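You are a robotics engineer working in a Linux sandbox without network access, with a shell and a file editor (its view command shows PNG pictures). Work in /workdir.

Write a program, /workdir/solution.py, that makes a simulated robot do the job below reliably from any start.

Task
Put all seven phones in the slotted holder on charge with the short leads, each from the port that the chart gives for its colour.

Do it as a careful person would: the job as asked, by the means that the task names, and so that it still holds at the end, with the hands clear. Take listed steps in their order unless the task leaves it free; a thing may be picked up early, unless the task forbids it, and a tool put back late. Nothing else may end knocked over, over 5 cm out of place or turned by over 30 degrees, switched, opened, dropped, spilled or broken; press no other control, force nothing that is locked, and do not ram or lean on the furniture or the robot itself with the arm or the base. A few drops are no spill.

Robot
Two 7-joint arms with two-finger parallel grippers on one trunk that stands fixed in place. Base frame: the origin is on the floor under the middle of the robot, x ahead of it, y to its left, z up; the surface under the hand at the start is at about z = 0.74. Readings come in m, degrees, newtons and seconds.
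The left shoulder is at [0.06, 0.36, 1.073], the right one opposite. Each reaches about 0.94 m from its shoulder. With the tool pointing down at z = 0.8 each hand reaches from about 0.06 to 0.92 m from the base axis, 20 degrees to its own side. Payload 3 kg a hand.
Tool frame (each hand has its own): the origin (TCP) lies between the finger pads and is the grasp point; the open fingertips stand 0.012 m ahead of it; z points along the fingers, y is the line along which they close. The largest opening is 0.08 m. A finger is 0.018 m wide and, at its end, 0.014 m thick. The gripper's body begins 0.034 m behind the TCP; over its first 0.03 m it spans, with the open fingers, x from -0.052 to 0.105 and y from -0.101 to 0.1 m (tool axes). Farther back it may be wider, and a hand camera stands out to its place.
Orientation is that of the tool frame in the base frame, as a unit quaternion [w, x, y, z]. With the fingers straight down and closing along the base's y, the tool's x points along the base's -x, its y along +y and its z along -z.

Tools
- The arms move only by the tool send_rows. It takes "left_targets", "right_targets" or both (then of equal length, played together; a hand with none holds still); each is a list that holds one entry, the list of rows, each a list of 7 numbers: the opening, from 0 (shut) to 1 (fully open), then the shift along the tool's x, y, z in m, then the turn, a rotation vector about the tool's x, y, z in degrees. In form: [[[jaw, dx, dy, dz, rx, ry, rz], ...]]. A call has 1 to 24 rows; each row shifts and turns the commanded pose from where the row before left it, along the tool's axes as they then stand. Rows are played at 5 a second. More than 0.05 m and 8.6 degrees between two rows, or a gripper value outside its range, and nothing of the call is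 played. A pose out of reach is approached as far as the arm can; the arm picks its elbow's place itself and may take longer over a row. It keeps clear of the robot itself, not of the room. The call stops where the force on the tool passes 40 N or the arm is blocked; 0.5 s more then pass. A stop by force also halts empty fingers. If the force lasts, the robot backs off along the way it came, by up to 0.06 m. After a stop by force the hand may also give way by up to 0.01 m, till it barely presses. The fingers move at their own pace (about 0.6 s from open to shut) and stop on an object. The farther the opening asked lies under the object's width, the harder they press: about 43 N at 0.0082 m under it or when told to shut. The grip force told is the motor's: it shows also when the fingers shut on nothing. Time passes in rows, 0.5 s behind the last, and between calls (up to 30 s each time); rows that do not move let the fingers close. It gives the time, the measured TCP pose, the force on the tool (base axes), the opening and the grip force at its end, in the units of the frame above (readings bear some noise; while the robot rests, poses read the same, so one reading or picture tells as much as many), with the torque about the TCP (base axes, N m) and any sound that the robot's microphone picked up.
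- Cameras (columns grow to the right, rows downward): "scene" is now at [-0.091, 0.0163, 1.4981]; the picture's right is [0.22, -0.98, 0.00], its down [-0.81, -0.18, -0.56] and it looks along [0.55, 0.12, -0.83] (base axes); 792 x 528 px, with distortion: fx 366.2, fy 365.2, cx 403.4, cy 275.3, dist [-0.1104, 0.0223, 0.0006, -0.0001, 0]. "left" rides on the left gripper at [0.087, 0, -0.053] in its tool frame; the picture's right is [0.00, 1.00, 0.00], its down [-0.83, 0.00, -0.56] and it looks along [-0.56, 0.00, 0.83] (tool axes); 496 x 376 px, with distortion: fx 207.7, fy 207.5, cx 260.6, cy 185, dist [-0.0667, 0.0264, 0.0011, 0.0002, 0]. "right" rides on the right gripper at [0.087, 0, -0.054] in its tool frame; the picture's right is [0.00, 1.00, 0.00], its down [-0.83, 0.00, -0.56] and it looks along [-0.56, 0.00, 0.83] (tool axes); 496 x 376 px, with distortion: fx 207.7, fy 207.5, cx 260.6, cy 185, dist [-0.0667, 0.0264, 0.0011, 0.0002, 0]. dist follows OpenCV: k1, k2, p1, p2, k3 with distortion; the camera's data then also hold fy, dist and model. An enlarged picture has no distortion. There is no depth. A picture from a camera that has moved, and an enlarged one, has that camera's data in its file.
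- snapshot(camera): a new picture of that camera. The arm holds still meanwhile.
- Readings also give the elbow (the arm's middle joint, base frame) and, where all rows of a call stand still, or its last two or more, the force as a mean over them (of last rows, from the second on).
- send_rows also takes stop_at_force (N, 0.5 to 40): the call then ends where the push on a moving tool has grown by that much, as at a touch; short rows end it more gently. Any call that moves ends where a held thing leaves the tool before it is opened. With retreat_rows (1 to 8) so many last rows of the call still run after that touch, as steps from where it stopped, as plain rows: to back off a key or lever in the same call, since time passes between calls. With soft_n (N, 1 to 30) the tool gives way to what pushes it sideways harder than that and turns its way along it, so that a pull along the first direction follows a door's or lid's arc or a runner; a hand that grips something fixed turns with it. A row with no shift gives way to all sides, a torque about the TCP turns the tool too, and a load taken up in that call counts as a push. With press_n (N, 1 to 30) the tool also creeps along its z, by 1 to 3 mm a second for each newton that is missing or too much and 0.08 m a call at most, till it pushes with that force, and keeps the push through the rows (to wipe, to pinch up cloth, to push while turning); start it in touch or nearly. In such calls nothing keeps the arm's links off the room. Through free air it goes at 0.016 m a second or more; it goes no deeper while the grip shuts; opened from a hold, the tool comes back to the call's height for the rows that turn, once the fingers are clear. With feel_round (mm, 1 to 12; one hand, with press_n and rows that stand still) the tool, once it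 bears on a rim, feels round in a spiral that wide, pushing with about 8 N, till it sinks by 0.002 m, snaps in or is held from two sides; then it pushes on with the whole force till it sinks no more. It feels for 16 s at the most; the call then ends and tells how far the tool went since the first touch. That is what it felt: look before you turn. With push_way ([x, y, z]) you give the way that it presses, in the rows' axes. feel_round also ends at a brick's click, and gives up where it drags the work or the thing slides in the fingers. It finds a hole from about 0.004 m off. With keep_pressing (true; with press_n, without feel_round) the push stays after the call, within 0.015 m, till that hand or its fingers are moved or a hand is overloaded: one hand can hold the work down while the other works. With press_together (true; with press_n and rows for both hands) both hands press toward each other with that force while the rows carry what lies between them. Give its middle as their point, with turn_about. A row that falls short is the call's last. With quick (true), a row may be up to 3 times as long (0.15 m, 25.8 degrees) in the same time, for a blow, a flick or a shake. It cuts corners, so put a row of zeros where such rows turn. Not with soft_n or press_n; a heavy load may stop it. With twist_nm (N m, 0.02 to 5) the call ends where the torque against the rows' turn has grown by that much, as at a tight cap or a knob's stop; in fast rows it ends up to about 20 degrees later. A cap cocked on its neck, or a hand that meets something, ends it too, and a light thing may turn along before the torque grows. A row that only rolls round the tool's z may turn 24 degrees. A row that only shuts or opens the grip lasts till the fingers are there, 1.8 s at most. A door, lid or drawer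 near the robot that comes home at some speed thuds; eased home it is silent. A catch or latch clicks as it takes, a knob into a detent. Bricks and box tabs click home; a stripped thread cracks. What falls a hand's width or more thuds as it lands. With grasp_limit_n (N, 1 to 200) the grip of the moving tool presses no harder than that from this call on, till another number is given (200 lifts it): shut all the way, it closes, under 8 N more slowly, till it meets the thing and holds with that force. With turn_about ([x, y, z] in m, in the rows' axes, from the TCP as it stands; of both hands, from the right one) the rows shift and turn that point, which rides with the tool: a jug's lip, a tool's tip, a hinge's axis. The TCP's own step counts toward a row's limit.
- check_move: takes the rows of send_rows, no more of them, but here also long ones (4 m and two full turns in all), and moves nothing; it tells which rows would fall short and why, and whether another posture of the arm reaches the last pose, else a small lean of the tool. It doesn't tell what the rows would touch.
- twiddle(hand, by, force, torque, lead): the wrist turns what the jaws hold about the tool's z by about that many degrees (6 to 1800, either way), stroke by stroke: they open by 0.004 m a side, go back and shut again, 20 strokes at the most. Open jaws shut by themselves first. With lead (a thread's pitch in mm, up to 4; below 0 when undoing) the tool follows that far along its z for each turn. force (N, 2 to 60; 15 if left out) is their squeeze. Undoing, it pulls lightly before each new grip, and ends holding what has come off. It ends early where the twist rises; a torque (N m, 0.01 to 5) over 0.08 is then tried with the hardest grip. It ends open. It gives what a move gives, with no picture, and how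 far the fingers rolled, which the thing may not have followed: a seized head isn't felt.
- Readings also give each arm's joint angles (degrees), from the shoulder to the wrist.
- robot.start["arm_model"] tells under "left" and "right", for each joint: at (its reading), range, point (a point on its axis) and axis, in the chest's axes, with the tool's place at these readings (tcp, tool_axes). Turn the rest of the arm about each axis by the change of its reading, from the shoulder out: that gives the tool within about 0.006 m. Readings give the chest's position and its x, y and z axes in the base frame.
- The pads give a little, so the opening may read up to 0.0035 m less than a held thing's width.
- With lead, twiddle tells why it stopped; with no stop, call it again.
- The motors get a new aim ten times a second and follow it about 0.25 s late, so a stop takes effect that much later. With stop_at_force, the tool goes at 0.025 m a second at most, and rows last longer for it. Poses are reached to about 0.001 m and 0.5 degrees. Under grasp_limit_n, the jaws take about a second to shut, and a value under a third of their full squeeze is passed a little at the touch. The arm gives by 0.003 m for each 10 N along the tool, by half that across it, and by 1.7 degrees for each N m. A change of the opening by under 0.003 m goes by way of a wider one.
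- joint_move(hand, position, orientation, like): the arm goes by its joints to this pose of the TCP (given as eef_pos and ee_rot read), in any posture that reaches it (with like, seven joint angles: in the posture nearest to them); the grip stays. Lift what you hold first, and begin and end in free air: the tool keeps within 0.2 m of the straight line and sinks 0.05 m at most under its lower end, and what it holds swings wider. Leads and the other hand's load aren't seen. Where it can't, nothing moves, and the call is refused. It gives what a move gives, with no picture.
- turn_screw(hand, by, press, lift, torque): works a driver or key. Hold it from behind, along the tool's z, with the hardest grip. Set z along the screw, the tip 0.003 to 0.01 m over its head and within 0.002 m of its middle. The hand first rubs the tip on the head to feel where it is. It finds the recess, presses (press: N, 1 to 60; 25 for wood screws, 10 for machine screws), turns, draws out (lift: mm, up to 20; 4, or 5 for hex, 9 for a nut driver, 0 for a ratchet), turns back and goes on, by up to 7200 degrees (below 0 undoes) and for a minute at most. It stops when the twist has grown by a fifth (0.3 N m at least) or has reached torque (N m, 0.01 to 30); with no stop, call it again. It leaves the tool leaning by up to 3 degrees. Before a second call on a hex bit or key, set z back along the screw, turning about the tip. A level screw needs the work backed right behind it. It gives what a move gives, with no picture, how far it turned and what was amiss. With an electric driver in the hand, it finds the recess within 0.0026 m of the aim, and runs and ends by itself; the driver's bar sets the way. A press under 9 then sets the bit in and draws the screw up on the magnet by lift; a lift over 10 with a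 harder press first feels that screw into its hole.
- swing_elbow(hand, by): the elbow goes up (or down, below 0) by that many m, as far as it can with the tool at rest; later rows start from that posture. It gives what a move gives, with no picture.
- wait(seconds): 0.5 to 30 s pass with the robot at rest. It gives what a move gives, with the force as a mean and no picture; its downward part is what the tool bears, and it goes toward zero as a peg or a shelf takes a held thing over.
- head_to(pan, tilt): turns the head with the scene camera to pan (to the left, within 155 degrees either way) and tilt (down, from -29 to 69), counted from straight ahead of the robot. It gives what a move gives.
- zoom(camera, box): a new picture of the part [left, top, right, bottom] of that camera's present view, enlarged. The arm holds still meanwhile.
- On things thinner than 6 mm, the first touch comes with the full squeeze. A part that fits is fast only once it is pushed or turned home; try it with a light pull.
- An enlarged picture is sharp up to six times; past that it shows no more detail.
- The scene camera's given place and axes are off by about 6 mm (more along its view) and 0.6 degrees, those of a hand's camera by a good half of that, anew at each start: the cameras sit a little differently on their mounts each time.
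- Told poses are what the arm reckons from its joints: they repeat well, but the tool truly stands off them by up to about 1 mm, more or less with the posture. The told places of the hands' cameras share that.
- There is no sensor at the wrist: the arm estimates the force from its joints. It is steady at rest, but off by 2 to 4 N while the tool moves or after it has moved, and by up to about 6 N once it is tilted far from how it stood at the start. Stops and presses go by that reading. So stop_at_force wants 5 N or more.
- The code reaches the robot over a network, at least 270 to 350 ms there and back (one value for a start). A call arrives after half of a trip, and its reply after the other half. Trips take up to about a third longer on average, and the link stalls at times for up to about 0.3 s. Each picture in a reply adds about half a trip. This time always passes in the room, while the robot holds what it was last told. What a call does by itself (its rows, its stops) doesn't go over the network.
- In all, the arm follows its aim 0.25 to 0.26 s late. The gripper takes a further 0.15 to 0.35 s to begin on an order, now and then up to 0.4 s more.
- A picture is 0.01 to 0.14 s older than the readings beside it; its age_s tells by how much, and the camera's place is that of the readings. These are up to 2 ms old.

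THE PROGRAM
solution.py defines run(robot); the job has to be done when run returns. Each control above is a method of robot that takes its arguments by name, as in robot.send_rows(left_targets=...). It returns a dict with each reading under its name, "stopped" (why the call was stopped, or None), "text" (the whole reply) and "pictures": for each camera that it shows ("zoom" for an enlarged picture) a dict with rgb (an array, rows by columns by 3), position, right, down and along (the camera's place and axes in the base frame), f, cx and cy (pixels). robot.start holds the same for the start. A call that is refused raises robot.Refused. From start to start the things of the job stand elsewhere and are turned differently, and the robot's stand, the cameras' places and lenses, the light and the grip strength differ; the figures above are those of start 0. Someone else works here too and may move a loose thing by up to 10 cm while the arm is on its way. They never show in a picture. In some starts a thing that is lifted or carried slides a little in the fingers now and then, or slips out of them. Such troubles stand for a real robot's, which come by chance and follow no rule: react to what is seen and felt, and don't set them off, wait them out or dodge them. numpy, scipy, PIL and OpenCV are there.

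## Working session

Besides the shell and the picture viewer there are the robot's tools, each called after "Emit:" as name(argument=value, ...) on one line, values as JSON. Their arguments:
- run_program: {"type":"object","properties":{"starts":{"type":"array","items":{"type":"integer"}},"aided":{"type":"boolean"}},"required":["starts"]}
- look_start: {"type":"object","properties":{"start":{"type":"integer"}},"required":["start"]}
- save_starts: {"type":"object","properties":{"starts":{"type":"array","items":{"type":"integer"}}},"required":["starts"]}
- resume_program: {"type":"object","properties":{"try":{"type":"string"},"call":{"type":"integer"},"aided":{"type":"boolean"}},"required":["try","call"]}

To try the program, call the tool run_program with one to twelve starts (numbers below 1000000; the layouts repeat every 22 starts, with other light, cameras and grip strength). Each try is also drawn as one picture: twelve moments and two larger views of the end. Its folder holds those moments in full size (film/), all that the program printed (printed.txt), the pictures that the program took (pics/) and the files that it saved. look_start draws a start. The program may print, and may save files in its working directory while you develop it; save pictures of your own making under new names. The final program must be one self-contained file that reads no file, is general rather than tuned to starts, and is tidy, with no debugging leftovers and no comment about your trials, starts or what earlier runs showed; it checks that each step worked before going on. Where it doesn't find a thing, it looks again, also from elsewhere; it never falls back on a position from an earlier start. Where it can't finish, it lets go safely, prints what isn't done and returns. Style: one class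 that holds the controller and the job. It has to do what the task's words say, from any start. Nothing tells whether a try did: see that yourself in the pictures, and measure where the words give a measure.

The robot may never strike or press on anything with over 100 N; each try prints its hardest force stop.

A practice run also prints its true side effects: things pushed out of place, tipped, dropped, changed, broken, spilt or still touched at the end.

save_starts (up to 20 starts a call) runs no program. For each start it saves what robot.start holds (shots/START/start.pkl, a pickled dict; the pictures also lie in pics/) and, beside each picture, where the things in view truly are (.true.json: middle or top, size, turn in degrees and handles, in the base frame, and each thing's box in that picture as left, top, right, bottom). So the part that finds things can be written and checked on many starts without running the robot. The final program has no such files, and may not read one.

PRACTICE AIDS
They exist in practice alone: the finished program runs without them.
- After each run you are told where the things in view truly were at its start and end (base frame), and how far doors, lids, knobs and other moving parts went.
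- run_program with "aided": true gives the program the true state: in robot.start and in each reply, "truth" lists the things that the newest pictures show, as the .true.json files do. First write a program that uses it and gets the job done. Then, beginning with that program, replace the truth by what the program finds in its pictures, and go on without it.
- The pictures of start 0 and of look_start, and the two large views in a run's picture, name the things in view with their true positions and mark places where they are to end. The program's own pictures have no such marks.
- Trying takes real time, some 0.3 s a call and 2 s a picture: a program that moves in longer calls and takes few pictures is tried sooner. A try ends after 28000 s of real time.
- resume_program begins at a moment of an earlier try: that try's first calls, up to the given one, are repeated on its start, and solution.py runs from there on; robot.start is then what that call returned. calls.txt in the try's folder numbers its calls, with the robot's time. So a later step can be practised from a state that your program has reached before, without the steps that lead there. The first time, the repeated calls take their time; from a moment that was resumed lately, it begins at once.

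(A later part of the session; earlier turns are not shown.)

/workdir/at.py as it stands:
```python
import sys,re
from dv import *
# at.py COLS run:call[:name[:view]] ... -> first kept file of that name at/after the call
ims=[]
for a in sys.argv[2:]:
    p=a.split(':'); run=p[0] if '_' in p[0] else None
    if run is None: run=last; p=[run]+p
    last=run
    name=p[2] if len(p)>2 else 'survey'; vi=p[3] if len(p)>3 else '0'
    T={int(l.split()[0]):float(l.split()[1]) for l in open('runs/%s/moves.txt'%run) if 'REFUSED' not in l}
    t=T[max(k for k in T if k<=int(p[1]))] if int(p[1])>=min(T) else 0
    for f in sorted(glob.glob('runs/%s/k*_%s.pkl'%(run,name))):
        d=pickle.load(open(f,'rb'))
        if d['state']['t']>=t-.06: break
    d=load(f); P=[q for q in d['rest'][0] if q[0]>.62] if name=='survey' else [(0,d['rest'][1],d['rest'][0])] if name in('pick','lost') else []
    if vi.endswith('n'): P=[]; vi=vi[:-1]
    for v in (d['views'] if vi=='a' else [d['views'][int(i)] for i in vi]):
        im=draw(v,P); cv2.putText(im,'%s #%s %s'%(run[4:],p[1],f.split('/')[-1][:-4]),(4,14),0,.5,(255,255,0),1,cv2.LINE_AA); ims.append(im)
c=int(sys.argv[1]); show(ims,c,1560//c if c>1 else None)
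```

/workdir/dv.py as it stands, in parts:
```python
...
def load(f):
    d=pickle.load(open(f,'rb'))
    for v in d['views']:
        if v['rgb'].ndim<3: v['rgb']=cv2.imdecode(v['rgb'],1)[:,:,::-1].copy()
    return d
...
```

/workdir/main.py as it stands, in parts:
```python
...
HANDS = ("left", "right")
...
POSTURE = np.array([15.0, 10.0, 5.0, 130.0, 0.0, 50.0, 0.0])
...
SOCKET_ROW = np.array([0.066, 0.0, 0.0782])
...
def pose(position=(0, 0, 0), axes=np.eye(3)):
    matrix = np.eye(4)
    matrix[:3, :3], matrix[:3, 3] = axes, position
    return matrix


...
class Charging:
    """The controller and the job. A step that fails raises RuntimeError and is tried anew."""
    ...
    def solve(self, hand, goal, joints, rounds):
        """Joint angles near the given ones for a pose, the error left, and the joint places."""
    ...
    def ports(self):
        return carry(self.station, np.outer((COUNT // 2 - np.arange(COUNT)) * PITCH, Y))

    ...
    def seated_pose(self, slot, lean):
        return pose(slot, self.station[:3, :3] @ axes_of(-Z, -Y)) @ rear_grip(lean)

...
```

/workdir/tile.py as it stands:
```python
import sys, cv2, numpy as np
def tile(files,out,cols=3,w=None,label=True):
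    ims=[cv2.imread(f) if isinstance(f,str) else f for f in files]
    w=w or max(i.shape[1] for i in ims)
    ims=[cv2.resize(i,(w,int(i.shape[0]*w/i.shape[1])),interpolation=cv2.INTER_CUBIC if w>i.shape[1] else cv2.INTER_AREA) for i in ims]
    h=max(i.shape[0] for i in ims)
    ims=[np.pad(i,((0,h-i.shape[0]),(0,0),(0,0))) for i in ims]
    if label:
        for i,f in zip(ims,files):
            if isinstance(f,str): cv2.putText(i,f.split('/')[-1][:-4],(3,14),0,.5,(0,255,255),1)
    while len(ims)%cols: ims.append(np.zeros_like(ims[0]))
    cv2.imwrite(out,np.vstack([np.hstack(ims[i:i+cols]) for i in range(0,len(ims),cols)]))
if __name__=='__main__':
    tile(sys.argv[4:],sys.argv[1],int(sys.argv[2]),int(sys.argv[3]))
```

View /workdir/viz/a.png

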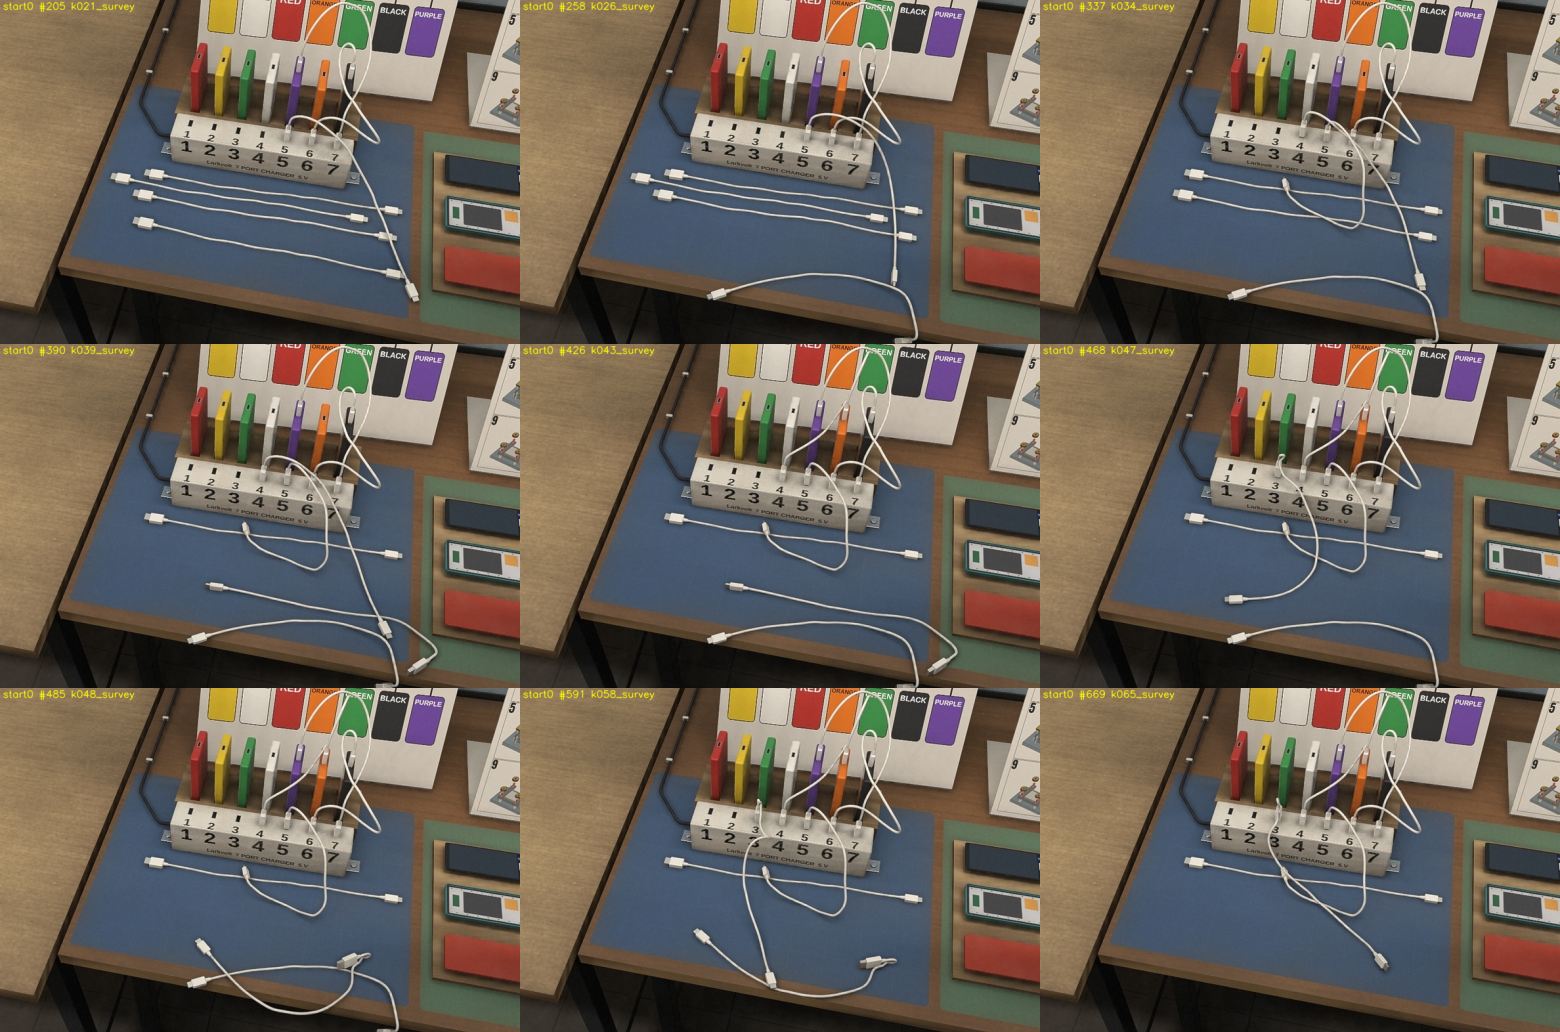

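```bash
cd /workdir && python3 at.py 3 013_start0:290:hover 290:seated 302:survey:0n 325:hover 325:seated 337:survey:0n; awk '$1>=288 && $1<=336' runs/013_start0/moves.txt | cut -c1-170 | sed 's/q\[[^]]*\]//'
```

```text
288 535.1 send_ l n4 p[0.429, 0.221, 1.021]  F[1.2, 0.8, 1.2] w0.0300  
289 538.2 joint l n0 p[0.45, 0.55, 1.08]  F[0.7, 0.0, 0.4] w0.0300  
290 540.7 send_ r n7 p[0.472, 0.104, 0.974]  F[-0.4, 0.5, -0.3] w0.0059  
291 542.8 send_ r n5 p[0.632, 0.103, 0.92]  F[1.4, -0.4, -0.3] w0.0059  
293 544.4 send_ r n1 p[0.632, 0.103, 0.915]  F[0.1, -0.2, -1.3] w0.0059  
294 546.4 send_ r n5 p[0.632, 0.104, 0.905]  F[-1.0, 0.7, -2.7] w0.0059 stopped in row 5 (right hand): the force on the tool changed by as m
296 548.6 send_ r n1 p[0.632, 0.103, 0.907]  F[0.2, 1.2, -1.5] w0.0158  
297 550.6 send_ r n5 p[0.471, 0.102, 1.005]  F[-0.1, -0.1, -2.1] w0.0158  
298 552.9 joint r n0 p[0.45, -0.35, 1.08]  F[0.0, 0.3, 0.9] w0.0158  
306 566.2 joint l n0 p[0.482, 0.246, 0.829]  F[0.5, -0.9, 1.0] w0.0300  
307 567.7 send_ l n1 p[0.481, 0.246, 0.829]  F[0.4, -0.9, 1.0] w0.0500  
309 570.4 send_ l n5 p[0.483, 0.286, 0.791]  F[0.0, -1.9, -0.9] w0.0500  
311 572.8 send_ l n4 p[0.482, 0.285, 0.765]  F[0.4, -1.6, 1.2] w0.0230  
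312 574.2 send_ l n3 p[0.483, 0.284, 0.755]  F[-0.3, -0.9, 1.9] w0.0230  
313 575.7 send_ l n1 p[0.482, 0.285, 0.755]  F[-0.7, -0.9, 2.6] w0.0146  
314 576.9 send_ l n2 p[0.482, 0.284, 0.805]  F[-1.1, -2.0, 1.3] w0.0146  
315 578.4 send_ l n3 p[0.482, 0.286, 0.905]  F[0.0, -1.2, -0.8] w0.0146  
316 581.1 send_ l n9 p[0.467, -0.035, 1.131]  F[-1.2, 0.2, 0.1] w0.0146  
317 585.2 send_ l n16 p[0.358, 0.136, 0.881]  F[-1.1, -2.3, 2.7] w0.0146  
318 587.5 send_ l n7 p[0.428, 0.049, 0.917]  F[-0.3, -0.3, 1.5] w0.0146  
319 590.9 joint r n0 p[0.402, -0.003, 1.039]  F[0.6, -0.6, -1.2] w0.0158  
320 593.1 send_ r n3 p[0.407, 0.017, 0.937]  F[1.3, -2.4, -1.0] w0.0298  
321 594.8 send_ r n4 p[0.432, 0.022, 0.928]  F[0.5, -0.6, -1.8] w0.0298  
322 596.3 send_ r n1 p[0.432, 0.022, 0.928]  F[1.0, 1.1, 0.3] w0.0070  
323 597.7 send_ l n1 p[0.428, 0.05, 0.918]  F[-1.1, -2.1, 1.3] w0.0296  
324 599.0 send_ l n2 p[0.43, 0.104, 0.944]  F[-2.1, -0.8, 1.8] w0.0296  
325 600.6 send_ l n4 p[0.43, 0.224, 1.023]  F[-0.9, 0.0, 1.7] w0.0296  
326 603.7 joint l n0 p[0.45, 0.55, 1.08]  F[1.5, -1.8, -0.2] w0.0296  
327 606.0 send_ r n7 p[0.484, 0.066, 0.878]  F[0.4, -0.3, 0.3] w0.0070  
328 607.6 send_ r n3 p[0.563, 0.064, 0.848]  F[0.9, -1.4, -0.7] w0.0070  
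330 609.2 send_ r n1 p[0.564, 0.065, 0.84]  F[0.1, -0.6, 1.0] w0.0070  
331 611.5 send_ r n6 p[0.564, 0.065, 0.827]  F[2.7, 0.9, 0.8] w0.0070 stopped in row 6 (right hand): the force on the tool changed by as mu
333 613.5 send_ r n1 p[0.563, 0.065, 0.83]  F[1.0, 0.0, -0.1] w0.0160  
334 615.2 send_ r n4 p[0.484, 0.066, 0.91]  F[-0.4, 0.5, -0.4] w0.0160  heard: pop 
335 620.3 joint r n0 p[0.45, -0.349, 1.08]  F[-0.5, 1.7, -1.2] w0.0160  
```

View /workdir/viz/a.png

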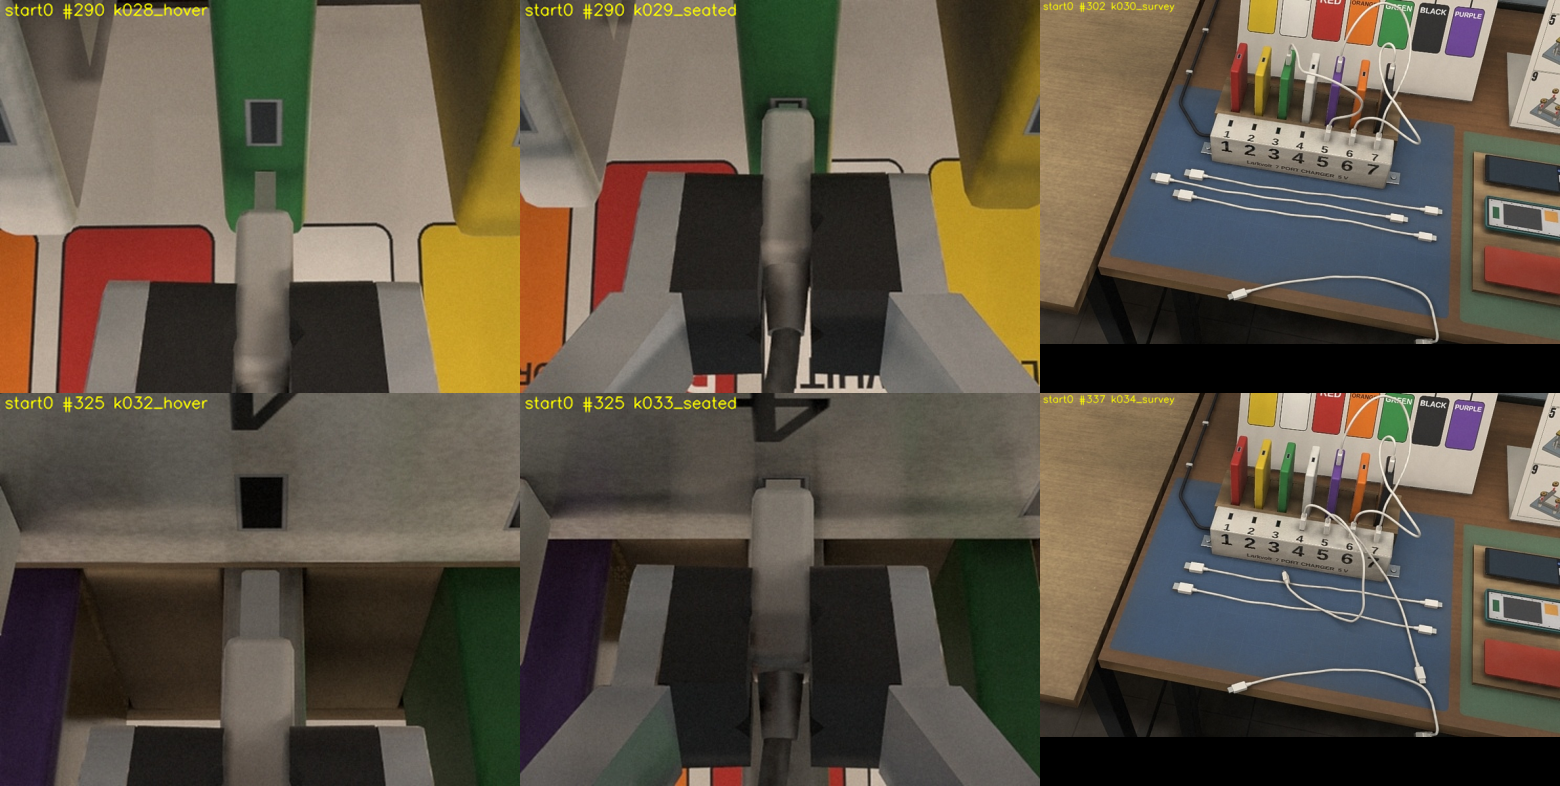

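```bash
cd /workdir && grep -h -o "heard:.*" runs/013_*/moves.txt | sort | uniq -c; for s in 0 1 2 3 5 10 12 13; do grep -B1 "pop" runs/013_start$s/moves.txt | grep -v '^--' | sed 's/q\[[^]]*\]//' | paste - - | awk -v s=$s '{print s": "$0}' | sed -E 's/F\[[^]]*\]//; s/send_//g' | cut -c1-190; done; for s in 5 10 1; do echo "== $s"; python3 lg.py 013_start$s | tail -n +2; done
```

```text
     31 heard: pop 
     70 heard: snap 
      1 heard: thud 
      2 heard: thud, thud 
      1 heard: thud, thud, thud, thud 
0: 212 389.5  r n1 p[0.564, 0.027, 0.827]   w0.0070  	213 391.4  r n5 p[0.564, 0.027, 0.848]  F[-0.8, -0.2, -1.1] w0.0070  heard: pop 
0: 333 613.5  r n1 p[0.563, 0.065, 0.83]   w0.0160  	334 615.2  r n4 p[0.484, 0.066, 0.91]  F[-0.4, 0.5, -0.4] w0.0160  heard: pop 
0: 344 638.5  r n1 p[0.564, 0.065, 0.827]   w0.0072  	345 640.4  r n5 p[0.564, 0.066, 0.848]  F[0.6, -1.5, -2.4] w0.0072  heard: pop 
0: 475 884.2  r n1 p[0.564, 0.103, 0.827]   w0.0074  	476 886.0  r n5 p[0.564, 0.103, 0.848]  F[0.3, -0.4, -1.7] w0.0074  heard: pop 
0: 598 1117.3  r n1 p[0.564, 0.102, 0.828]   w0.0076  	599 1119.2  r n5 p[0.564, 0.104, 0.848]  F[-0.8, -1.2, -0.3] w0.0080  heard: pop 
0: 676 1272.0  r n1 p[0.564, 0.103, 0.828]   w0.0070  	677 1273.9  r n5 p[0.564, 0.103, 0.848]  F[1.3, -1.3, -0.7] w0.0070  heard: pop 
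0: 745 1405.8  r n1 p[0.564, 0.104, 0.828]   w0.0070  	746 1407.6  r n5 p[0.564, 0.103, 0.848]  F[1.1, -0.1, -2.0] w0.0070  heard: pop 
1: 107 184.1  r n1 p[0.563, 0.001, 0.827]   w0.0070  	108 185.8  r n5 p[0.564, 0.001, 0.847]  F[1.6, -0.8, 0.5] w0.0070  heard: pop 
1: 264 465.1  r n1 p[0.563, 0.039, 0.827]   w0.0070  	265 466.9  r n5 p[0.563, 0.038, 0.848]  F[1.6, -1.4, 0.4] w0.0070  heard: pop 
2: 181 327.6  r n1 p[0.632, -0.198, 0.904]   w0.0156  	182 329.4  r n5 p[0.471, -0.199, 1.003]  F[1.5, 1.2, 0.0] w0.0156  heard: pop 
2: 192 350.3  l n1 p[0.564, -0.161, 0.827]   w0.0071  	193 352.4  l n5 p[0.563, -0.16, 0.848]  F[-1.7, 0.0, -0.5] w0.0071  heard: pop 
2: 252 474.9  l n1 p[0.563, -0.161, 0.828]   w0.0071  	253 476.8  l n5 p[0.563, -0.161, 0.848]  F[-1.0, -0.4, -0.9] w0.0071  heard: pop 
2: 336 630.5  r n1 p[0.632, -0.198, 0.907]   w0.0156  	337 632.4  r n5 p[0.471, -0.199, 1.005]  F[0.2, 1.2, 0.6] w0.0156  heard: pop 
2: 347 654.1  l n1 p[0.563, -0.16, 0.827]   w0.0071  	348 656.0  l n5 p[0.562, -0.16, 0.848]  F[0.2, 0.4, -2.3] w0.0071  heard: pop 
3: 107 188.0  l n1 p[0.614, -0.149, 0.826]   w0.0070  	108 189.8  l n5 p[0.614, -0.149, 0.847]  F[-0.9, -0.8, 0.7] w0.0070  heard: pop 
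3: 156 282.5  r n1 p[0.614, -0.148, 0.826]   w0.0156  	157 284.3  r n4 p[0.533, -0.149, 0.905]  F[-1.3, -0.6, -0.7] w0.0156  heard: pop 
5: 257 437.8  l n1 p[0.664, -0.072, 0.827]   w0.0070  	258 439.6  l n5 p[0.664, -0.072, 0.847]  F[-1.2, -0.3, -1.1] w0.0070  heard: pop 
5: 308 533.6  l n1 p[0.664, -0.072, 0.828]   w0.0070  	309 535.4  l n5 p[0.664, -0.073, 0.848]  F[-0.5, -1.0, 0.2] w0.0070  heard: pop 
5: 477 827.0  l n1 p[0.664, -0.034, 0.826]   w0.0070  	478 828.8  l n5 p[0.664, -0.034, 0.847]  F[-0.6, -1.3, -0.8] w0.0070  heard: pop 
5: 530 925.4  l n1 p[0.664, -0.034, 0.827]   w0.0070  	531 927.2  l n5 p[0.664, -0.034, 0.848]  F[-1.4, -1.5, 0.7] w0.0070  heard: pop 
5: 608 1066.8  l n1 p[0.664, -0.033, 0.827]   w0.0075  	609 1068.6  l n5 p[0.663, -0.034, 0.848]  F[-1.1, -0.8, 0.2] w0.0078  heard: pop 
5: 738 1290.1  r n1 p[0.663, 0.004, 0.826]   w0.0070  	739 1291.9  r n5 p[0.664, 0.004, 0.848]  F[-1.3, -2.0, -2.4] w0.0070  heard: pop 
5: 831 1450.8  r n3 p[0.459, -0.12, 0.905]   w0.0057  	832 1453.2  r n7 p[0.459, 0.066, 1.131]  F[-2.0, -2.3, 1.0] w0.0057  heard: pop 
10: 353 656.6  l n1 p[0.714, 0.003, 0.827]   w0.0073  	354 658.5  l n5 p[0.714, 0.004, 0.848]  F[0.5, -0.1, 0.8] w0.0073  heard: pop 
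10: 442 816.4  l n1 p[0.714, 0.004, 0.828]   w0.0073  	443 819.0  l n5 p[0.714, 0.003, 0.848]  F[-0.2, 0.8, 0.4] w0.0073  heard: pop 
12: 231 425.9  r n1 p[0.714, -0.023, 0.827]   w0.0071  	232 427.8  r n5 p[0.714, -0.022, 0.848]  F[-0.9, 0.9, 1.4] w0.0071  heard: pop 
12: 365 663.8  l n1 p[0.714, 0.016, 0.827]   w0.0071  	366 665.6  l n5 p[0.714, 0.016, 0.848]  F[-2.1, 1.5, -1.6] w0.0071  heard: pop 
12: 425 770.6  l n1 p[0.714, 0.016, 0.827]   w0.0071  	426 772.4  l n5 p[0.714, 0.016, 0.848]  F[-1.5, 0.2, -2.3] w0.0071  heard: pop 
12: 476 866.5  l n1 p[0.713, 0.016, 0.827]   w0.0071  	477 868.4  l n5 p[0.714, 0.016, 0.848]  F[-2.6, 0.8, -1.6] w0.0071  heard: pop 
12: 527 961.8  l n1 p[0.714, 0.016, 0.827]   w0.0071  	528 963.6  l n5 p[0.714, 0.016, 0.848]  F[-1.7, 1.6, -1.5] w0.0071  heard: pop 
12: 614 1124.1  l n1 p[0.714, 0.016, 0.827]   w0.0071  	615 1125.9  l n5 p[0.714, 0.016, 0.848]  F[-2.4, -1.2, -0.8] w0.0071  heard: pop 
== 5
#30 P7 [] | L wide [-233 115 4.0] h89 r1 s0.47 4 f0.98 z3.8 r0 c0.00 g14.8^0.1 w20 t14.8/7.0 see0.83(0.5,0.1)z6.0 felt(-0.4,-0.8,-0.8)*
#64 P7 [wide] E[-4.3=1.2/9.7/0.92|26.0] | L slim [-238 -251 3.6] h-173 r-0 s0.67 4 f0.95 z3.9 r1 c0.00 g10.7^0.3 w12 bring left 0.36 3 t10.7/6.0 see0.80(0.1,0.4)z3.1 felt(0.0,0.7,-0.8)*
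#98 P7 [wide, slim]
#100 P6 [] | L wide [-185 217 3.5] h88 r-0 s0.39 4 f0.97 z3.8 r1 c0.00 g14.8^0.3 w20 t14.8/7.0 see0.83(0.6,-0.2)z8.0 felt(-0.6,-0.3,-0.1)*
#134 P6 [wide] E[-3.5=2.4/7.1/0.99|8.6] | R slim [-211 -161 6.7] h167 r-47 s0.61 4 f0.98 z7.1 r-50 c0.00 g5.7^-0.0 t28 bring right 0.33 3 t5.7/5.7 ctr11.7 t11.2/5.7 see0.85(0.4,0.2)z-0.1*
#176 P6 [wide, slim]
#178 P5 [] | L wide [-139 229 3.6] h88 r-0 s0.30 4 f0.97 z4.2 r-0 c0.00 g14.6^4.5 w20 t10.9/0.0 !#201 the wide plug was not taken over
#216 P5 [] | L wide [-209 120 3.8] h172 r0 s0.63 4 f0.87 z8.2 r0 c0.00 g14.8^0.4 w20 bring left 0.31 3 t14.8/7.0 see0.84(0.3,-0.1)z7.7 felt(-0.9,0.2,0.7)*
#250 P5 [wide] E[5.9=7.4/1.8/0.94 [-160 -216 2.9] h-88 r1|6.7] take out wide left
#267 P5 [] | L wide [-213 151 4.1] h180 r2 s0.65 4 f0.78 z10.3 r10 c0.00 g15.1^0.1 w20 bring left 0.44 3 t14.8/7.3 see0.84(0.5,0.0)z9.9 felt(-1.2,-0.1,1.8)*
#301 P5 [wide] E[4.5=7.8/3.6/0.96 [-212 -128 3.6] h-108 r-0|9.9] take out wide left
#318 P5 [] | L wide [-106 226 4.0] h95 r1 s0.24 4 f0.91 z3.7 r1 c0.00 g15.1^-0.3 w20 t15.1/7.0 see0.84(0.3,-0.0)z6.4 felt(-1.0,-0.5,-0.3)*
#354 P5 [wide] E[1.2=5.1/4.0/0.99|8.5] | L slim [-198 -199 6.4] h-169 r-40 s0.55 4 f0.97 z6.1 r-38 c0.00 g12.0^-0.2 w12 bring left 0.37 3 t12.0/11.7 !#375 the slim plug was not taken over
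#390 P5 [wide] E[-2.0=3.7/5.8/0.99|9.0] | R slim [-196 -86 5.8] h123 r-46 s0.46 6 f0.91 z6.8 r-47 c0.00 g5.7^1.0 t12 bring right 0.36 3 t5.7/5.7 ctr10.9 t10.9/5.7 see0.84(0.1,0.1)z0.7*
#432 P5 [wide, slim]
#434 P4 [] | L wide [-114 170 4.7] h93 r1 s0.23 4 f0.92 z4.0 r0 c0.00 g14.8^-0.3 w20 t14.8/7.3 see0.83(0.4,0.2)z8.7 felt(-1.2,-1.1,-0.3)*
#470 P4 [wide] E[4.7=6.9/2.3/0.98 [-205 -205 3.1] h-145 r0|8.9] take out wide left
#487 P4 [] | L wide [-49 199 3.5] h88 r0 s0.16 4 f0.98 z4.1 r1 c0.00 g14.8^-0.5 w20 t14.8/7.0 see0.83(0.1,-0.1)z1.9 felt(-0.3,-0.7,-0.9)*
#523 P4 [wide] E[24.2=30.0/30.0/0.96 [-160 -215 3.2] h-96 r0|24.3] take out wide left
#540 P4 [] | R slim [-160 -215 3.2] h-96 r-0 s0.37 4 f0.98 z3.2 r-0 c0.00 g10.7^0.2 | L wide [-232 164 8.8] h178 r-90 s0.64 4 f0.82 z8.7 r90 c0.21 g6.8^8.0 t20 bring left 0.42 3 t6.8/7.5 ctr15.1 t14.8/7.5 see0.82(0.3,0.1)z5.4 felt(0.2,1.4,1.6)*
#601 P4 [wide] E[3.0=8.7/6.4/0.95 [-199 -153 3.5] h-108 r-8|7.8] take out wide left
#618 P4 [] | L wide [-218 164 7.7] h168 r74 s0.65 4 f0.85 z8.7 r70 c0.00 g7.0^0.6 t20 bring left 0.39 3 t7.0/7.0 ctr15.1 t15.1/7.0 see0.83(0.4,0.1)z4.2 felt(-0.5,-0.5,-0.1)*
#661 P4 [wide] E[2.0=7.2/5.3/0.97|2.2] | R slim [-204 -169 5.7] h-124 p-3 r46 s0.67 4 f0.98 z4.4 r-1 c0.00 g10.7^0.1 w20 t10.7/5.7 see0.82(1.1,0.1)z1.7 felt(-0.1,-1.1,-0.3)*
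#695 P4 [wide, slim]
#697 P3 [] | L wide [-190 167 7.5] h132 p-4 r-79 s0.69 4 f0.91 z8.5 r6 c0.00 g14.8^0.1 w20 t14.8/7.3 see0.84(0.6,-0.0)z12.3 felt(-0.6,-0.4,0.0)*
#731 P3 [wide] E[24.6=30.0/6.8/0.90 [-232 -96 3.8] h-130 r2|25.2] take out wide right
#748 P3 [] | L wide [-200 -143 8.5] h105 r-77 s0.45 4 f0.84 z8.4 r5 c0.00 g14.8^0.4 w20 bring left 0.28 3 t14.8/7.3 see0.83(0.0,0.1)z4.6 felt(-0.5,-0.0,0.8)*
#782 P3 [wide] E[-2.1=3.6/7.1/0.95|-0.5] | R slim [-248 64 3.2] h170 r0 s0.60 4 f0.87 z3.7 r2 c0.00 g10.7^0.7 w12 bring right 0.37 3 t10.7/5.7 see0.84(-0.0,0.6)z2.2 felt(0.7,-1.1,-0.9)*
#816 P3 [wide, slim]
#818 P2 [] | R slim [-207 -82 5.4] h-122 r89 s0.60 4 f0.85 z7.0 r-87 c0.00 g5.7^0.6 | R slim [-204 -178 5.3] h-87 r90 s0.42 4 f0.91 z7.2 r-84 c0.00 g5.7^1.0 | R slim [-200 -168 5.3] h-75 p-3 r-72 s0.35 4 f0.86 z6.3 r-64 c0.00 g5.7^-0.3 !#871 no wide plug could be got at
#879 P2 [] | R slim [-196 -151 6.2] h-59 r-58 s0.25 4 f0.89 z6.5 r-63 c0.00 g5.7^-0.1 | R slim [-204 -161 6.4] h-71 r-69 s0.35 4 f0.94 z7.0 r-63 c0.00 g5.7^0.1 | R slim [-198 -146 6.0] h-57 r-58 s0.25 4 f0.96 z6.9 r-63 c0.00 g5.7^0.4 !#932 no wide plug could be got at
#940 P2 [] | R slim [-203 -163 6.3] h-70 r-70 s0.34 4 f0.88 z6.9 r-64 c0.00 g5.7^0.0 | R slim [-199 -166 6.4] h-70 p3 r-70 s0.33 4 f0.93 z6.8 r-63 c0.00 g5.7^-0.3 | R slim [-199 -154 6.0] h-59 r-58 s0.26 4 f0.92 z6.7 r-63 c0.00 g5.7^0.0 !#993 no wide plug could be got at
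#1001 P2 [] | R slim [-22 -302 6.4] h-1 r71 s0.67 4 f0.15 z17.5 r1 c0.02 !#1009 the slim plug cannot be taken where it lies
#1016 P2 [] | R slim [-200 -166 6.4] h-70 r-70 s0.33 4 f0.80 z6.7 r-63 c0.00 g5.7^-0.2 | R slim [-199 -146 6.4] h-57 p3 r-71 s0.27 4 f0.93 z7.2 r-62 c0.00 g5.7^-0.1 | R slim [-22 -302 6.3] h-1 r70 s0.67 4 !#1057 the slim plug is not where it was seen
#1064 P2 [] | R slim [-199 -167 6.4] h-70 r-71 s0.33 4 f0.94 z6.4 r-63 c0.00 g5.7^-0.2 | R slim [-22 -302 6.4] h-1 r71 s0.67 4 !#1087 the slim plug is not where it was seen
#1094 P2 [] | R slim [-22 -302 6.4] h-1 r71 s0.67 4 !#1099 the slim plug is not where it was seen
#1106 P2 [] | R slim [-195 -160 6.3] h-59 r-71 s0.26 4 f0.97 z6.4 r-62 c0.00 g5.7^0.1 | R slim [-201 -166 6.6] h-70 p3 r-70 s0.34 4 f0.79 z6.6 r-64 c0.00 g5.7^0.2 | R slim [-22 -302 6.5] h-1 r70 s0.67 4 !#1147 the slim plug is not where it was seen
#1154 P2 [] | R slim [-199 -167 6.3] h-70 r-71 s0.33 4 f0.96 z6.7 r-64 c0.00 g5.7^-0.4 | R slim [-22 -302 6.5] h-1 r70 s0.67 4 !#1177 the slim plug is not where it was seen
#1184 P2 [] | R slim [-200 -167 6.8] h-70 p3 r-70 s0.33 4 f0.94 z6.6 r-63 c0.00 g5.7^0.2 | R slim [-22 -302 6.5] h-1 r71 s0.67 4 !#1207 the slim plug is not where it was seen
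== 10
#30 P7 [] | L wide [-233 176 4.6] h93 r2 s0.37 4 f0.91 z3.3 r-1 c0.00 g14.9^0.4 w20 t14.9/7.3 see0.86(0.3,-0.1)z7.1 felt(-0.9,-0.7,-1.2)*
#64 P7 [wide] E[-2.1=3.4/6.6/0.92|4.4] | R slim [-249 -165 6.2] h171 r-87 s0.60 4 f0.89 z6.4 r-81 c0.00 g5.9^0.4 t28 bring right 0.31 3 t5.9/5.9 ctr11.2 t11.2/5.9 see0.83(0.3,0.0)z0.9 felt(1.0,-1.6,-0.8)*
#107 P7 [wide, slim]
#109 P6 [] | L wide [-198 227 4.7] h93 r1 s0.33 4 f0.93 z3.4 r-0 c0.00 g14.9^0.5 w20 t14.9/7.3 see0.86(0.4,-0.1)z6.1 felt(-0.7,-0.7,-1.8)*
#143 P6 [wide] E[-2.9=3.0/7.2/0.97|3.6] | R slim [-210 -149 6.5] h164 r-43 s0.44 4 f0.96 z6.6 r-43 c0.00 g5.9^0.1 t42 bring right 0.32 3 t5.9/5.9 ctr11.2 t11.2/5.9 see0.74(-0.2,-4.0)z5.4 felt(-0.5,-0.1,5.1) see0.76(-0.2,-4.0)z5.3 felt(0.4,-0.6,4.9) see0.75(0.9,3.7)z5.1 felt(-1.1,-5.6,-1.4)*
#198 P6 [wide, slim]
#200 P5 [] | L wide [-155 222 4.0] h94 r1 s0.24 4 f0.97 z3.1 r-0 c0.00 g14.9^-0.2 w20 t14.9/7.3 see0.59(2.0,-0.5)z3.8 felt(-0.4,-0.2,-1.7)*
#236 P5 [wide] E[-1.1=4.4/6.1/0.91|8.6] | R slim [-202 -200 3.8] h180 r-2 s0.55 4 f0.81 z4.8 r-33 c0.00 g10.9^0.6 w12 bring right 0.29 3 t10.9/5.9 see0.82(0.6,0.2)z3.2 felt(0.1,-0.9,-0.6)*
#270 P5 [wide, slim]
#272 P4 [] | L wide [-164 164 4.1] h94 r1 s0.23 4 f0.98 z3.3 r-0 c0.00 g14.9^-0.1 w20 t14.9/7.3 see0.86(0.5,-0.1)z3.4 felt(-0.1,-0.4,-1.7)*
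#308 P4 [wide, slim]
#310 P3 [] | L wide [-89 216 7.6] h87 p-3 r-43 s0.15 4 f0.95 z3.1 r2 c0.00 g14.9^-0.0 w20 t14.9/7.3 see0.86(0.9,-0.0)z6.1 felt(-0.3,-0.6,-1.3)*
#346 P3 [wide] E[2.7=5.9/3.5/0.94 [-197 -188 3.3] h-173 r-0|2.7] take out wide left
#363 P3 [] | L wide [-207 152 8.1] h-167 r-84 s0.40 4 f0.63 z11.2 r89 c0.00 g7.3^-0.2 t20 t7.3/8.9 !#384 the wide plug was not taken over
#399 P3 [] | L wide [-110 173 3.6] h88 r0 s0.15 4 f0.98 z3.4 r0 c0.00 g14.9^0.1 w20 t14.9/7.3 see0.86(0.7,-0.0)z3.0 felt(-0.5,-1.1,-1.6)*
#435 P3 [wide] E[2.9=6.3/9.8/0.56 [-80 -143 5.7] h-162 p5 r-71|3.4] take out wide left
#452 P3 [] | L wide [-218 155 6.6] h-177 r-80 s0.45 4 f0.91 z7.6 r-80 c0.00 g7.3^0.4 t20 bring left 0.31 3 t7.3/8.6 !#473 the wide plug was not taken over
#488 P3 [] | R slim [-233 -171 3.5] h-84 r-0 s0.36 4 f0.90 z3.6 r-0 c0.00 g10.9^-0.0 !#503 a move ended early: stopped in row 20 (right hand): the force 
#515 P3 [] | R slim [-245 -143 3.5] h-74 r-0 s0.33 4 f0.97 z3.4 r-1 c0.00 g10.9^0.9 !#530 a move ended early: stopped in row 20 (right hand): the force 
#542 P3 [] | L wide [-223 190 3.2] h77 p-3 r-89 s0.31 4 f0.94 z7.8 r90 c0.40 g7.3^0.3 t20 t7.3/8.6 !#563 the wide plug was not taken over
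#578 P3 [] | L wide [-177 116 3.2] h78 p-3 r-7 s0.17 4 !#584 the wide plug is not where it was seen
== 1
#30 P7 [] | L wide [-198 227 4.0] h93 r1 s0.81 4 f0.94 z3.7 r-0 c0.00 g14.9^0.3 w20 t14.9/7.0 see0.85(1.0,-0.0)z4.2 felt(0.3,0.3,0.9)*
#64 P7 [wide] E[1.9=3.5/3.5/0.68|3.4] | R slim [-215 -137 6.6] h-99 r-40 s0.61 4 f0.72 z10.2 r-46 c0.12 g12.0^-0.2 w12 t12.0/11.8 !#85 the slim plug was not taken over
#100 P7 [wide] E[2.0=5.6/6.8/0.58|2.1] take out wide right
#117 P7 [] | R wide [-244 154 6.3] h135 r-44 s0.87 6 f0.81 z5.2 r-1 c0.00 g14.6^0.5 w20 !#130 a move ended early: out of reach bring right 0.82 1
#142 P7 [] | L wide [-161 218 4.0] h96 r0 s0.64 4 f0.98 z3.9 r-0 c0.00 g14.9^0.4 w20 t14.6/7.2 see0.86(0.5,0.1)z8.0 felt(-0.9,-0.2,-0.5)*
#178 P7 [wide] E[-3.0=2.7/19.5/0.94|3.6] | L slim [-177 -113 6.8] h94 r-44 s0.42 4 f0.83 z3.9 r3 c0.83 g5.5^4.4 t12 t5.5/6.0 ctr11.5 t11.0/6.0 see0.81(0.3,0.3)z-0.1 felt(0.2,0.6,-4.5)*
#221 P7 [wide, slim]
#223 P6 [] | L wide [-215 133 3.7] h75 r-0 s0.77 4 f0.96 z4.1 r0 c0.47 g14.6^4.5 w20 t14.6/7.0 see0.83(1.3,0.2)z7.7 felt(-1.5,-0.4,0.5)*
#257 P6 [wide] E[3.2=5.2/3.1/0.81 [-218 -220 4.7] h-111 r45|7.1] take out wide right
#274 P6 [] | L wide [-191 121 4.0] h94 r1 s0.73 4 f0.96 z3.9 r0 c0.00 g14.6^0.1 w20 t14.6/7.2 see0.83(1.1,-0.1)z7.3 felt(-0.9,-0.0,-0.4)*
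#308 P6 [wide] E[-4.3=1.5/8.1/0.98|7.2] | L slim [-172 -264 3.4] h-160 r-1 s0.51 6 f0.89 z3.3 r1 c0.00 g0.0^6.7 !#320 the slim plug is not in the fingers
#328 P6 [wide] E[-4.6=1.3/8.4/0.98|7.2] | L slim [-172 -264 3.4] h-160 r0 s0.51 6 f0.87 z3.3 r3 c0.00 g0.0^6.7 !#340 the slim plug is not in the fingers
#348 P6 [wide] E[-4.5=1.3/8.4/0.98|7.3] | L slim [-172 -264 3.4] h-160 r-0 s0.51 6 f0.88 z3.3 r0 c0.00 g0.0^6.7 !#360 the slim plug is not in the fingers
#368 P6 [wide] E[-4.4=1.5/8.1/0.98|7.4] | L slim [-172 -264 3.4] h-161 r-0 s0.51 6 f0.88 z3.3 r0 c0.00 g0.0^6.7 !#380 the slim plug is not in the fingers
#388 P6 [wide] E[-4.5=1.4/8.2/0.98|7.2] | L slim [-172 -264 3.4] h-160 r-0 s0.51 6 f0.87 z3.5 r3 c0.00 g0.0^6.7 !#400 the slim plug is not in the fingers
#408 P6 [wide] E[-4.4=1.5/8.3/0.98|7.3] | L slim [-172 -264 3.4] h-161 r-0 s0.51 6 f0.87 z3.1 r1 c0.00 g0.0^6.8 !#420 the slim plug is not in the fingers
#428 P6 [wide] E[-4.3=1.5/8.1/0.97|7.6] | L slim [-172 -264 3.4] h-161 r-0 s0.51 6 f0.86 z3.3 r1 c0.00 g0.0^6.7 !#440 the slim plug is not in the fingers
```

```bash
cd /workdir && cat > t20.py <<'EOF'
from dv import *
c=Charging(R)
def options(hand,P):
    out=[]
    for sw in (-60,-30,0,30,60,90):
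      for q5 in (0,60,-60):
        j,e,p=c.solve(hand,P,np.radians(POSTURE+[sw,0,-sw,0,q5,0,20-q5]),80)
        if e<.002:
            lo,hi=np.degrees(c.arm[hand]['range'].T); J=np.degrees(j); m=np.minimum(J-lo,hi-J)
            out.append((J,p[3],m))
    return out
if __name__=='__main__':
  for hand,P in (('right',None),):
    c.station=pose([.568,0.0,.802]); c.sockets=c.ports()+SOCKET_ROW
    for J,el,m in sorted(options(hand,c.seated_pose(c.ports()[3],45)),key=lambda o:o[1][2]): print(J.round(),el.round(2))
  for xy in ((0.568,0.115),(0.568,-0.085),(0.718,0.115),(0.718,-0.035)):
    c.station=pose([*xy,0.802]); c.sockets=c.ports()+SOCKET_ROW
    for name,slots in (('port',c.ports()),('sock',c.sockets)):
      for hand in HANDS:
        o=[]
        for s in slots[[0,3,6]]:
            op=[(min(J[5]+10,J[3]-20,m[[0,1,2,4,6]].min()+15,(el[2]-1.0)*300),J,el) for J,el,m in options(hand,c.seated_pose(s,45))]
            if not op: o.append('   none   '); continue
            v,J,el=max(op,key=lambda x:x[0]); o.append('%3d(q4 %3d q5 %4d q6 %3d el %.2f)'%(v,J[3],J[4],J[5],el[2]))
        print(xy,name,hand[0],*o)
EOF
python3 t20.py; python3 -c "
import pickle;s=pickle.load(open('/workdir/shots/0/start.pkl','rb'));print(s['arm_model']['right'])"
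```

```text
[ 87.  54. -39. 107. 121. -12. -56.] [ 0.13 -0.07  1.2 ]
[ 87.  54. -38. 107. 120. -12. -55.] [ 0.13 -0.07  1.21]
[ 88.  54. -38. 110. 107. -12. -41.] [ 0.12 -0.07  1.21]
[ 94.  57. -64. 123. -58. -13. 119.] [ 0.11 -0.07  1.22]
[ 94.  57. -64. 123. -58. -13. 119.] [ 0.11 -0.07  1.22]
[ 94.  56. -64. 124. -55. -13. 116.] [ 0.11 -0.07  1.22]
[ 94.  54. -57. 130. -19. -13.  81.] [ 0.11 -0.07  1.22]
[ 91.  52. -46. 129.  28. -13.  38.] [ 0.11 -0.08  1.22]
[ 93.  52. -49. 130.  13. -13.  51.] [ 0.11 -0.08  1.23]
[ -19.   53.   61.  123. -122.   60.  119.] [ 0.35 -0.38  1.23]
[ -19.   53.   61.  123. -122.   60.  119.] [ 0.35 -0.38  1.23]
[ 57.  44.  -4. 113.  80. -33. -32.] [ 0.22 -0.13  1.24]
[ 57.  44.  -4. 113.  80. -33. -32.] [ 0.22 -0.13  1.24]
[ 57.  44.  -4. 113.  80. -33. -32.] [ 0.22 -0.13  1.24]
(0.568, 0.115) port l  25(q4 133 q5  153 q6  19 el 1.23)  17(q4 122 q5  141 q6   7 el 1.20)  15(q4 123 q5 -122 q6  60 el 1.23)
(0.568, 0.115) port r  33(q4  86 q5  -37 q6  23 el 1.19)  24(q4 106 q5   65 q6  14 el 1.11)  15(q4 123 q5 -122 q6  60 el 1.23)
(0.568, 0.115) sock l  20(q4 125 q5  132 q6  10 el 1.28)  20(q4 124 q5 -113 q6  34 el 1.32)  23(q4 114 q5 -106 q6  45 el 1.28)
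(0.568, 0.115) sock r  43(q4  76 q5  -47 q6  33 el 1.21)  32(q4  99 q5  -64 q6  22 el 1.28)  24(q4 114 q5 -106 q6  45 el 1.28)
(0.568, -0.085) port l  15(q4 126 q5 -124 q6  59 el 1.23)  19(q4 110 q5   67 q6   9 el 1.13)  29(q4  93 q5  -41 q6  19 el 1.21)
(0.568, -0.085) port r  15(q4 119 q5 -119 q6  60 el 1.23)  15(q4 132 q5 -128 q6  56 el 1.24)  26(q4 131 q5  151 q6  16 el 1.22)
(0.568, -0.085) sock l  23(q4 117 q5 -107 q6  42 el 1.29)  29(q4 104 q5  -68 q6  20 el 1.29)  40(q4  83 q5  -53 q6  30 el 1.23)
(0.568, -0.085) sock r  24(q4 111 q5 -105 q6  48 el 1.27)  21(q4 122 q5 -111 q6  37 el 1.31)  18(q4 123 q5  129 q6   8 el 1.27)
(0.718, 0.115) port l  25(q4 107 q5  131 q6  15 el 1.18)  25(q4 106 q5 -121 q6  36 el 1.23)  28(q4  95 q5 -114 q6  44 el 1.19)
(0.718, 0.115) port r  23(q4  44 q5  -44 q6  37 el 1.08)  35(q4  78 q5 -108 q6  51 el 1.14)  28(q4  95 q5 -114 q6  44 el 1.19)
(0.718, 0.115) sock l  35(q4 102 q5 -109 q6  25 el 1.25)  43(q4  96 q5 -106 q6  35 el 1.23)  45(q4  84 q5 -103 q6  44 el 1.19)
(0.718, 0.115) sock r    none     44(q4  64 q5  -66 q6  34 el 1.17)  45(q4  84 q5 -103 q6  44 el 1.19)
(0.718, -0.035) port l  26(q4 103 q5 -119 q6  39 el 1.22)  30(q4  91 q5 -112 q6  46 el 1.18)  37(q4  70 q5  -75 q6  33 el 1.16)
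(0.718, -0.035) port r  32(q4  84 q5 -110 q6  49 el 1.16)  27(q4  99 q5 -116 q6  42 el 1.21)  24(q4 108 q5 -123 q6  34 el 1.23)
(0.718, -0.035) sock l  43(q4  93 q5 -105 q6  38 el 1.22)  46(q4  79 q5 -102 q6  46 el 1.18)  37(q4  57 q5  -22 q6  27 el 1.14)
(0.718, -0.035) sock r  47(q4  71 q5  -88 q6  41 el 1.18)  44(q4  89 q5 -104 q6  41 el 1.21)  42(q4  98 q5 -107 q6  32 el 1.24)
{'at': [11.3, 10.65, 4.47, 106.01, -0.86, 63.38, 16.1], 'range': [[-164.0, 164.0], [-99.0, 99.0], [-164.0, 164.0], [6.0, 174.0], [-164.0, 164.0], [-33.0, 179.0], [-209.0, 119.0]], 'point': [[0.06, -0.36, 0.0], [0.06, -0.36, 0.0], [0.1173, -0.3486, 0.3106], [0.1953, -0.3264, 0.2954], [0.561, -0.2222, 0.197], [0.561, -0.2222, 0.197], [0.6455, -0.1977, 0.09]], 'axis': [[0.0, 0.0, 1.0], [-0.1959, 0.9806, 0.0], [0.1812, 0.0362, 0.9828], [-0.2705, 0.9626, 0.0144], [0.8589, 0.2481, -0.4481], [-0.277, 0.9609, 0.001], [-0.0003, 0.0009, -1.0]], 'slides': [False, False, False, False, False, False, False], 'tcp': [0.6455, -0.1976, -0.01], 'tool_axes': [[-1.0, 0.0003, 0.0003], [0.0003, 1.0, 0.0009], [-0.0003, 0.0009, -1.0]]}
```

```bash
cd /workdir && ls runs/013_start2/film | head -20; python3 at.py 3 013_start5:375:trouble:a 013_start10:384:trouble:a
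```

```text
00_0s.png
01_27s.png
02_70s.png
03_96s.png
04_149s.png
05_184s.png
06_254s.png
07_319s.png
08_449s.png
09_560s.png
10_732s.png
11_806s.png
```

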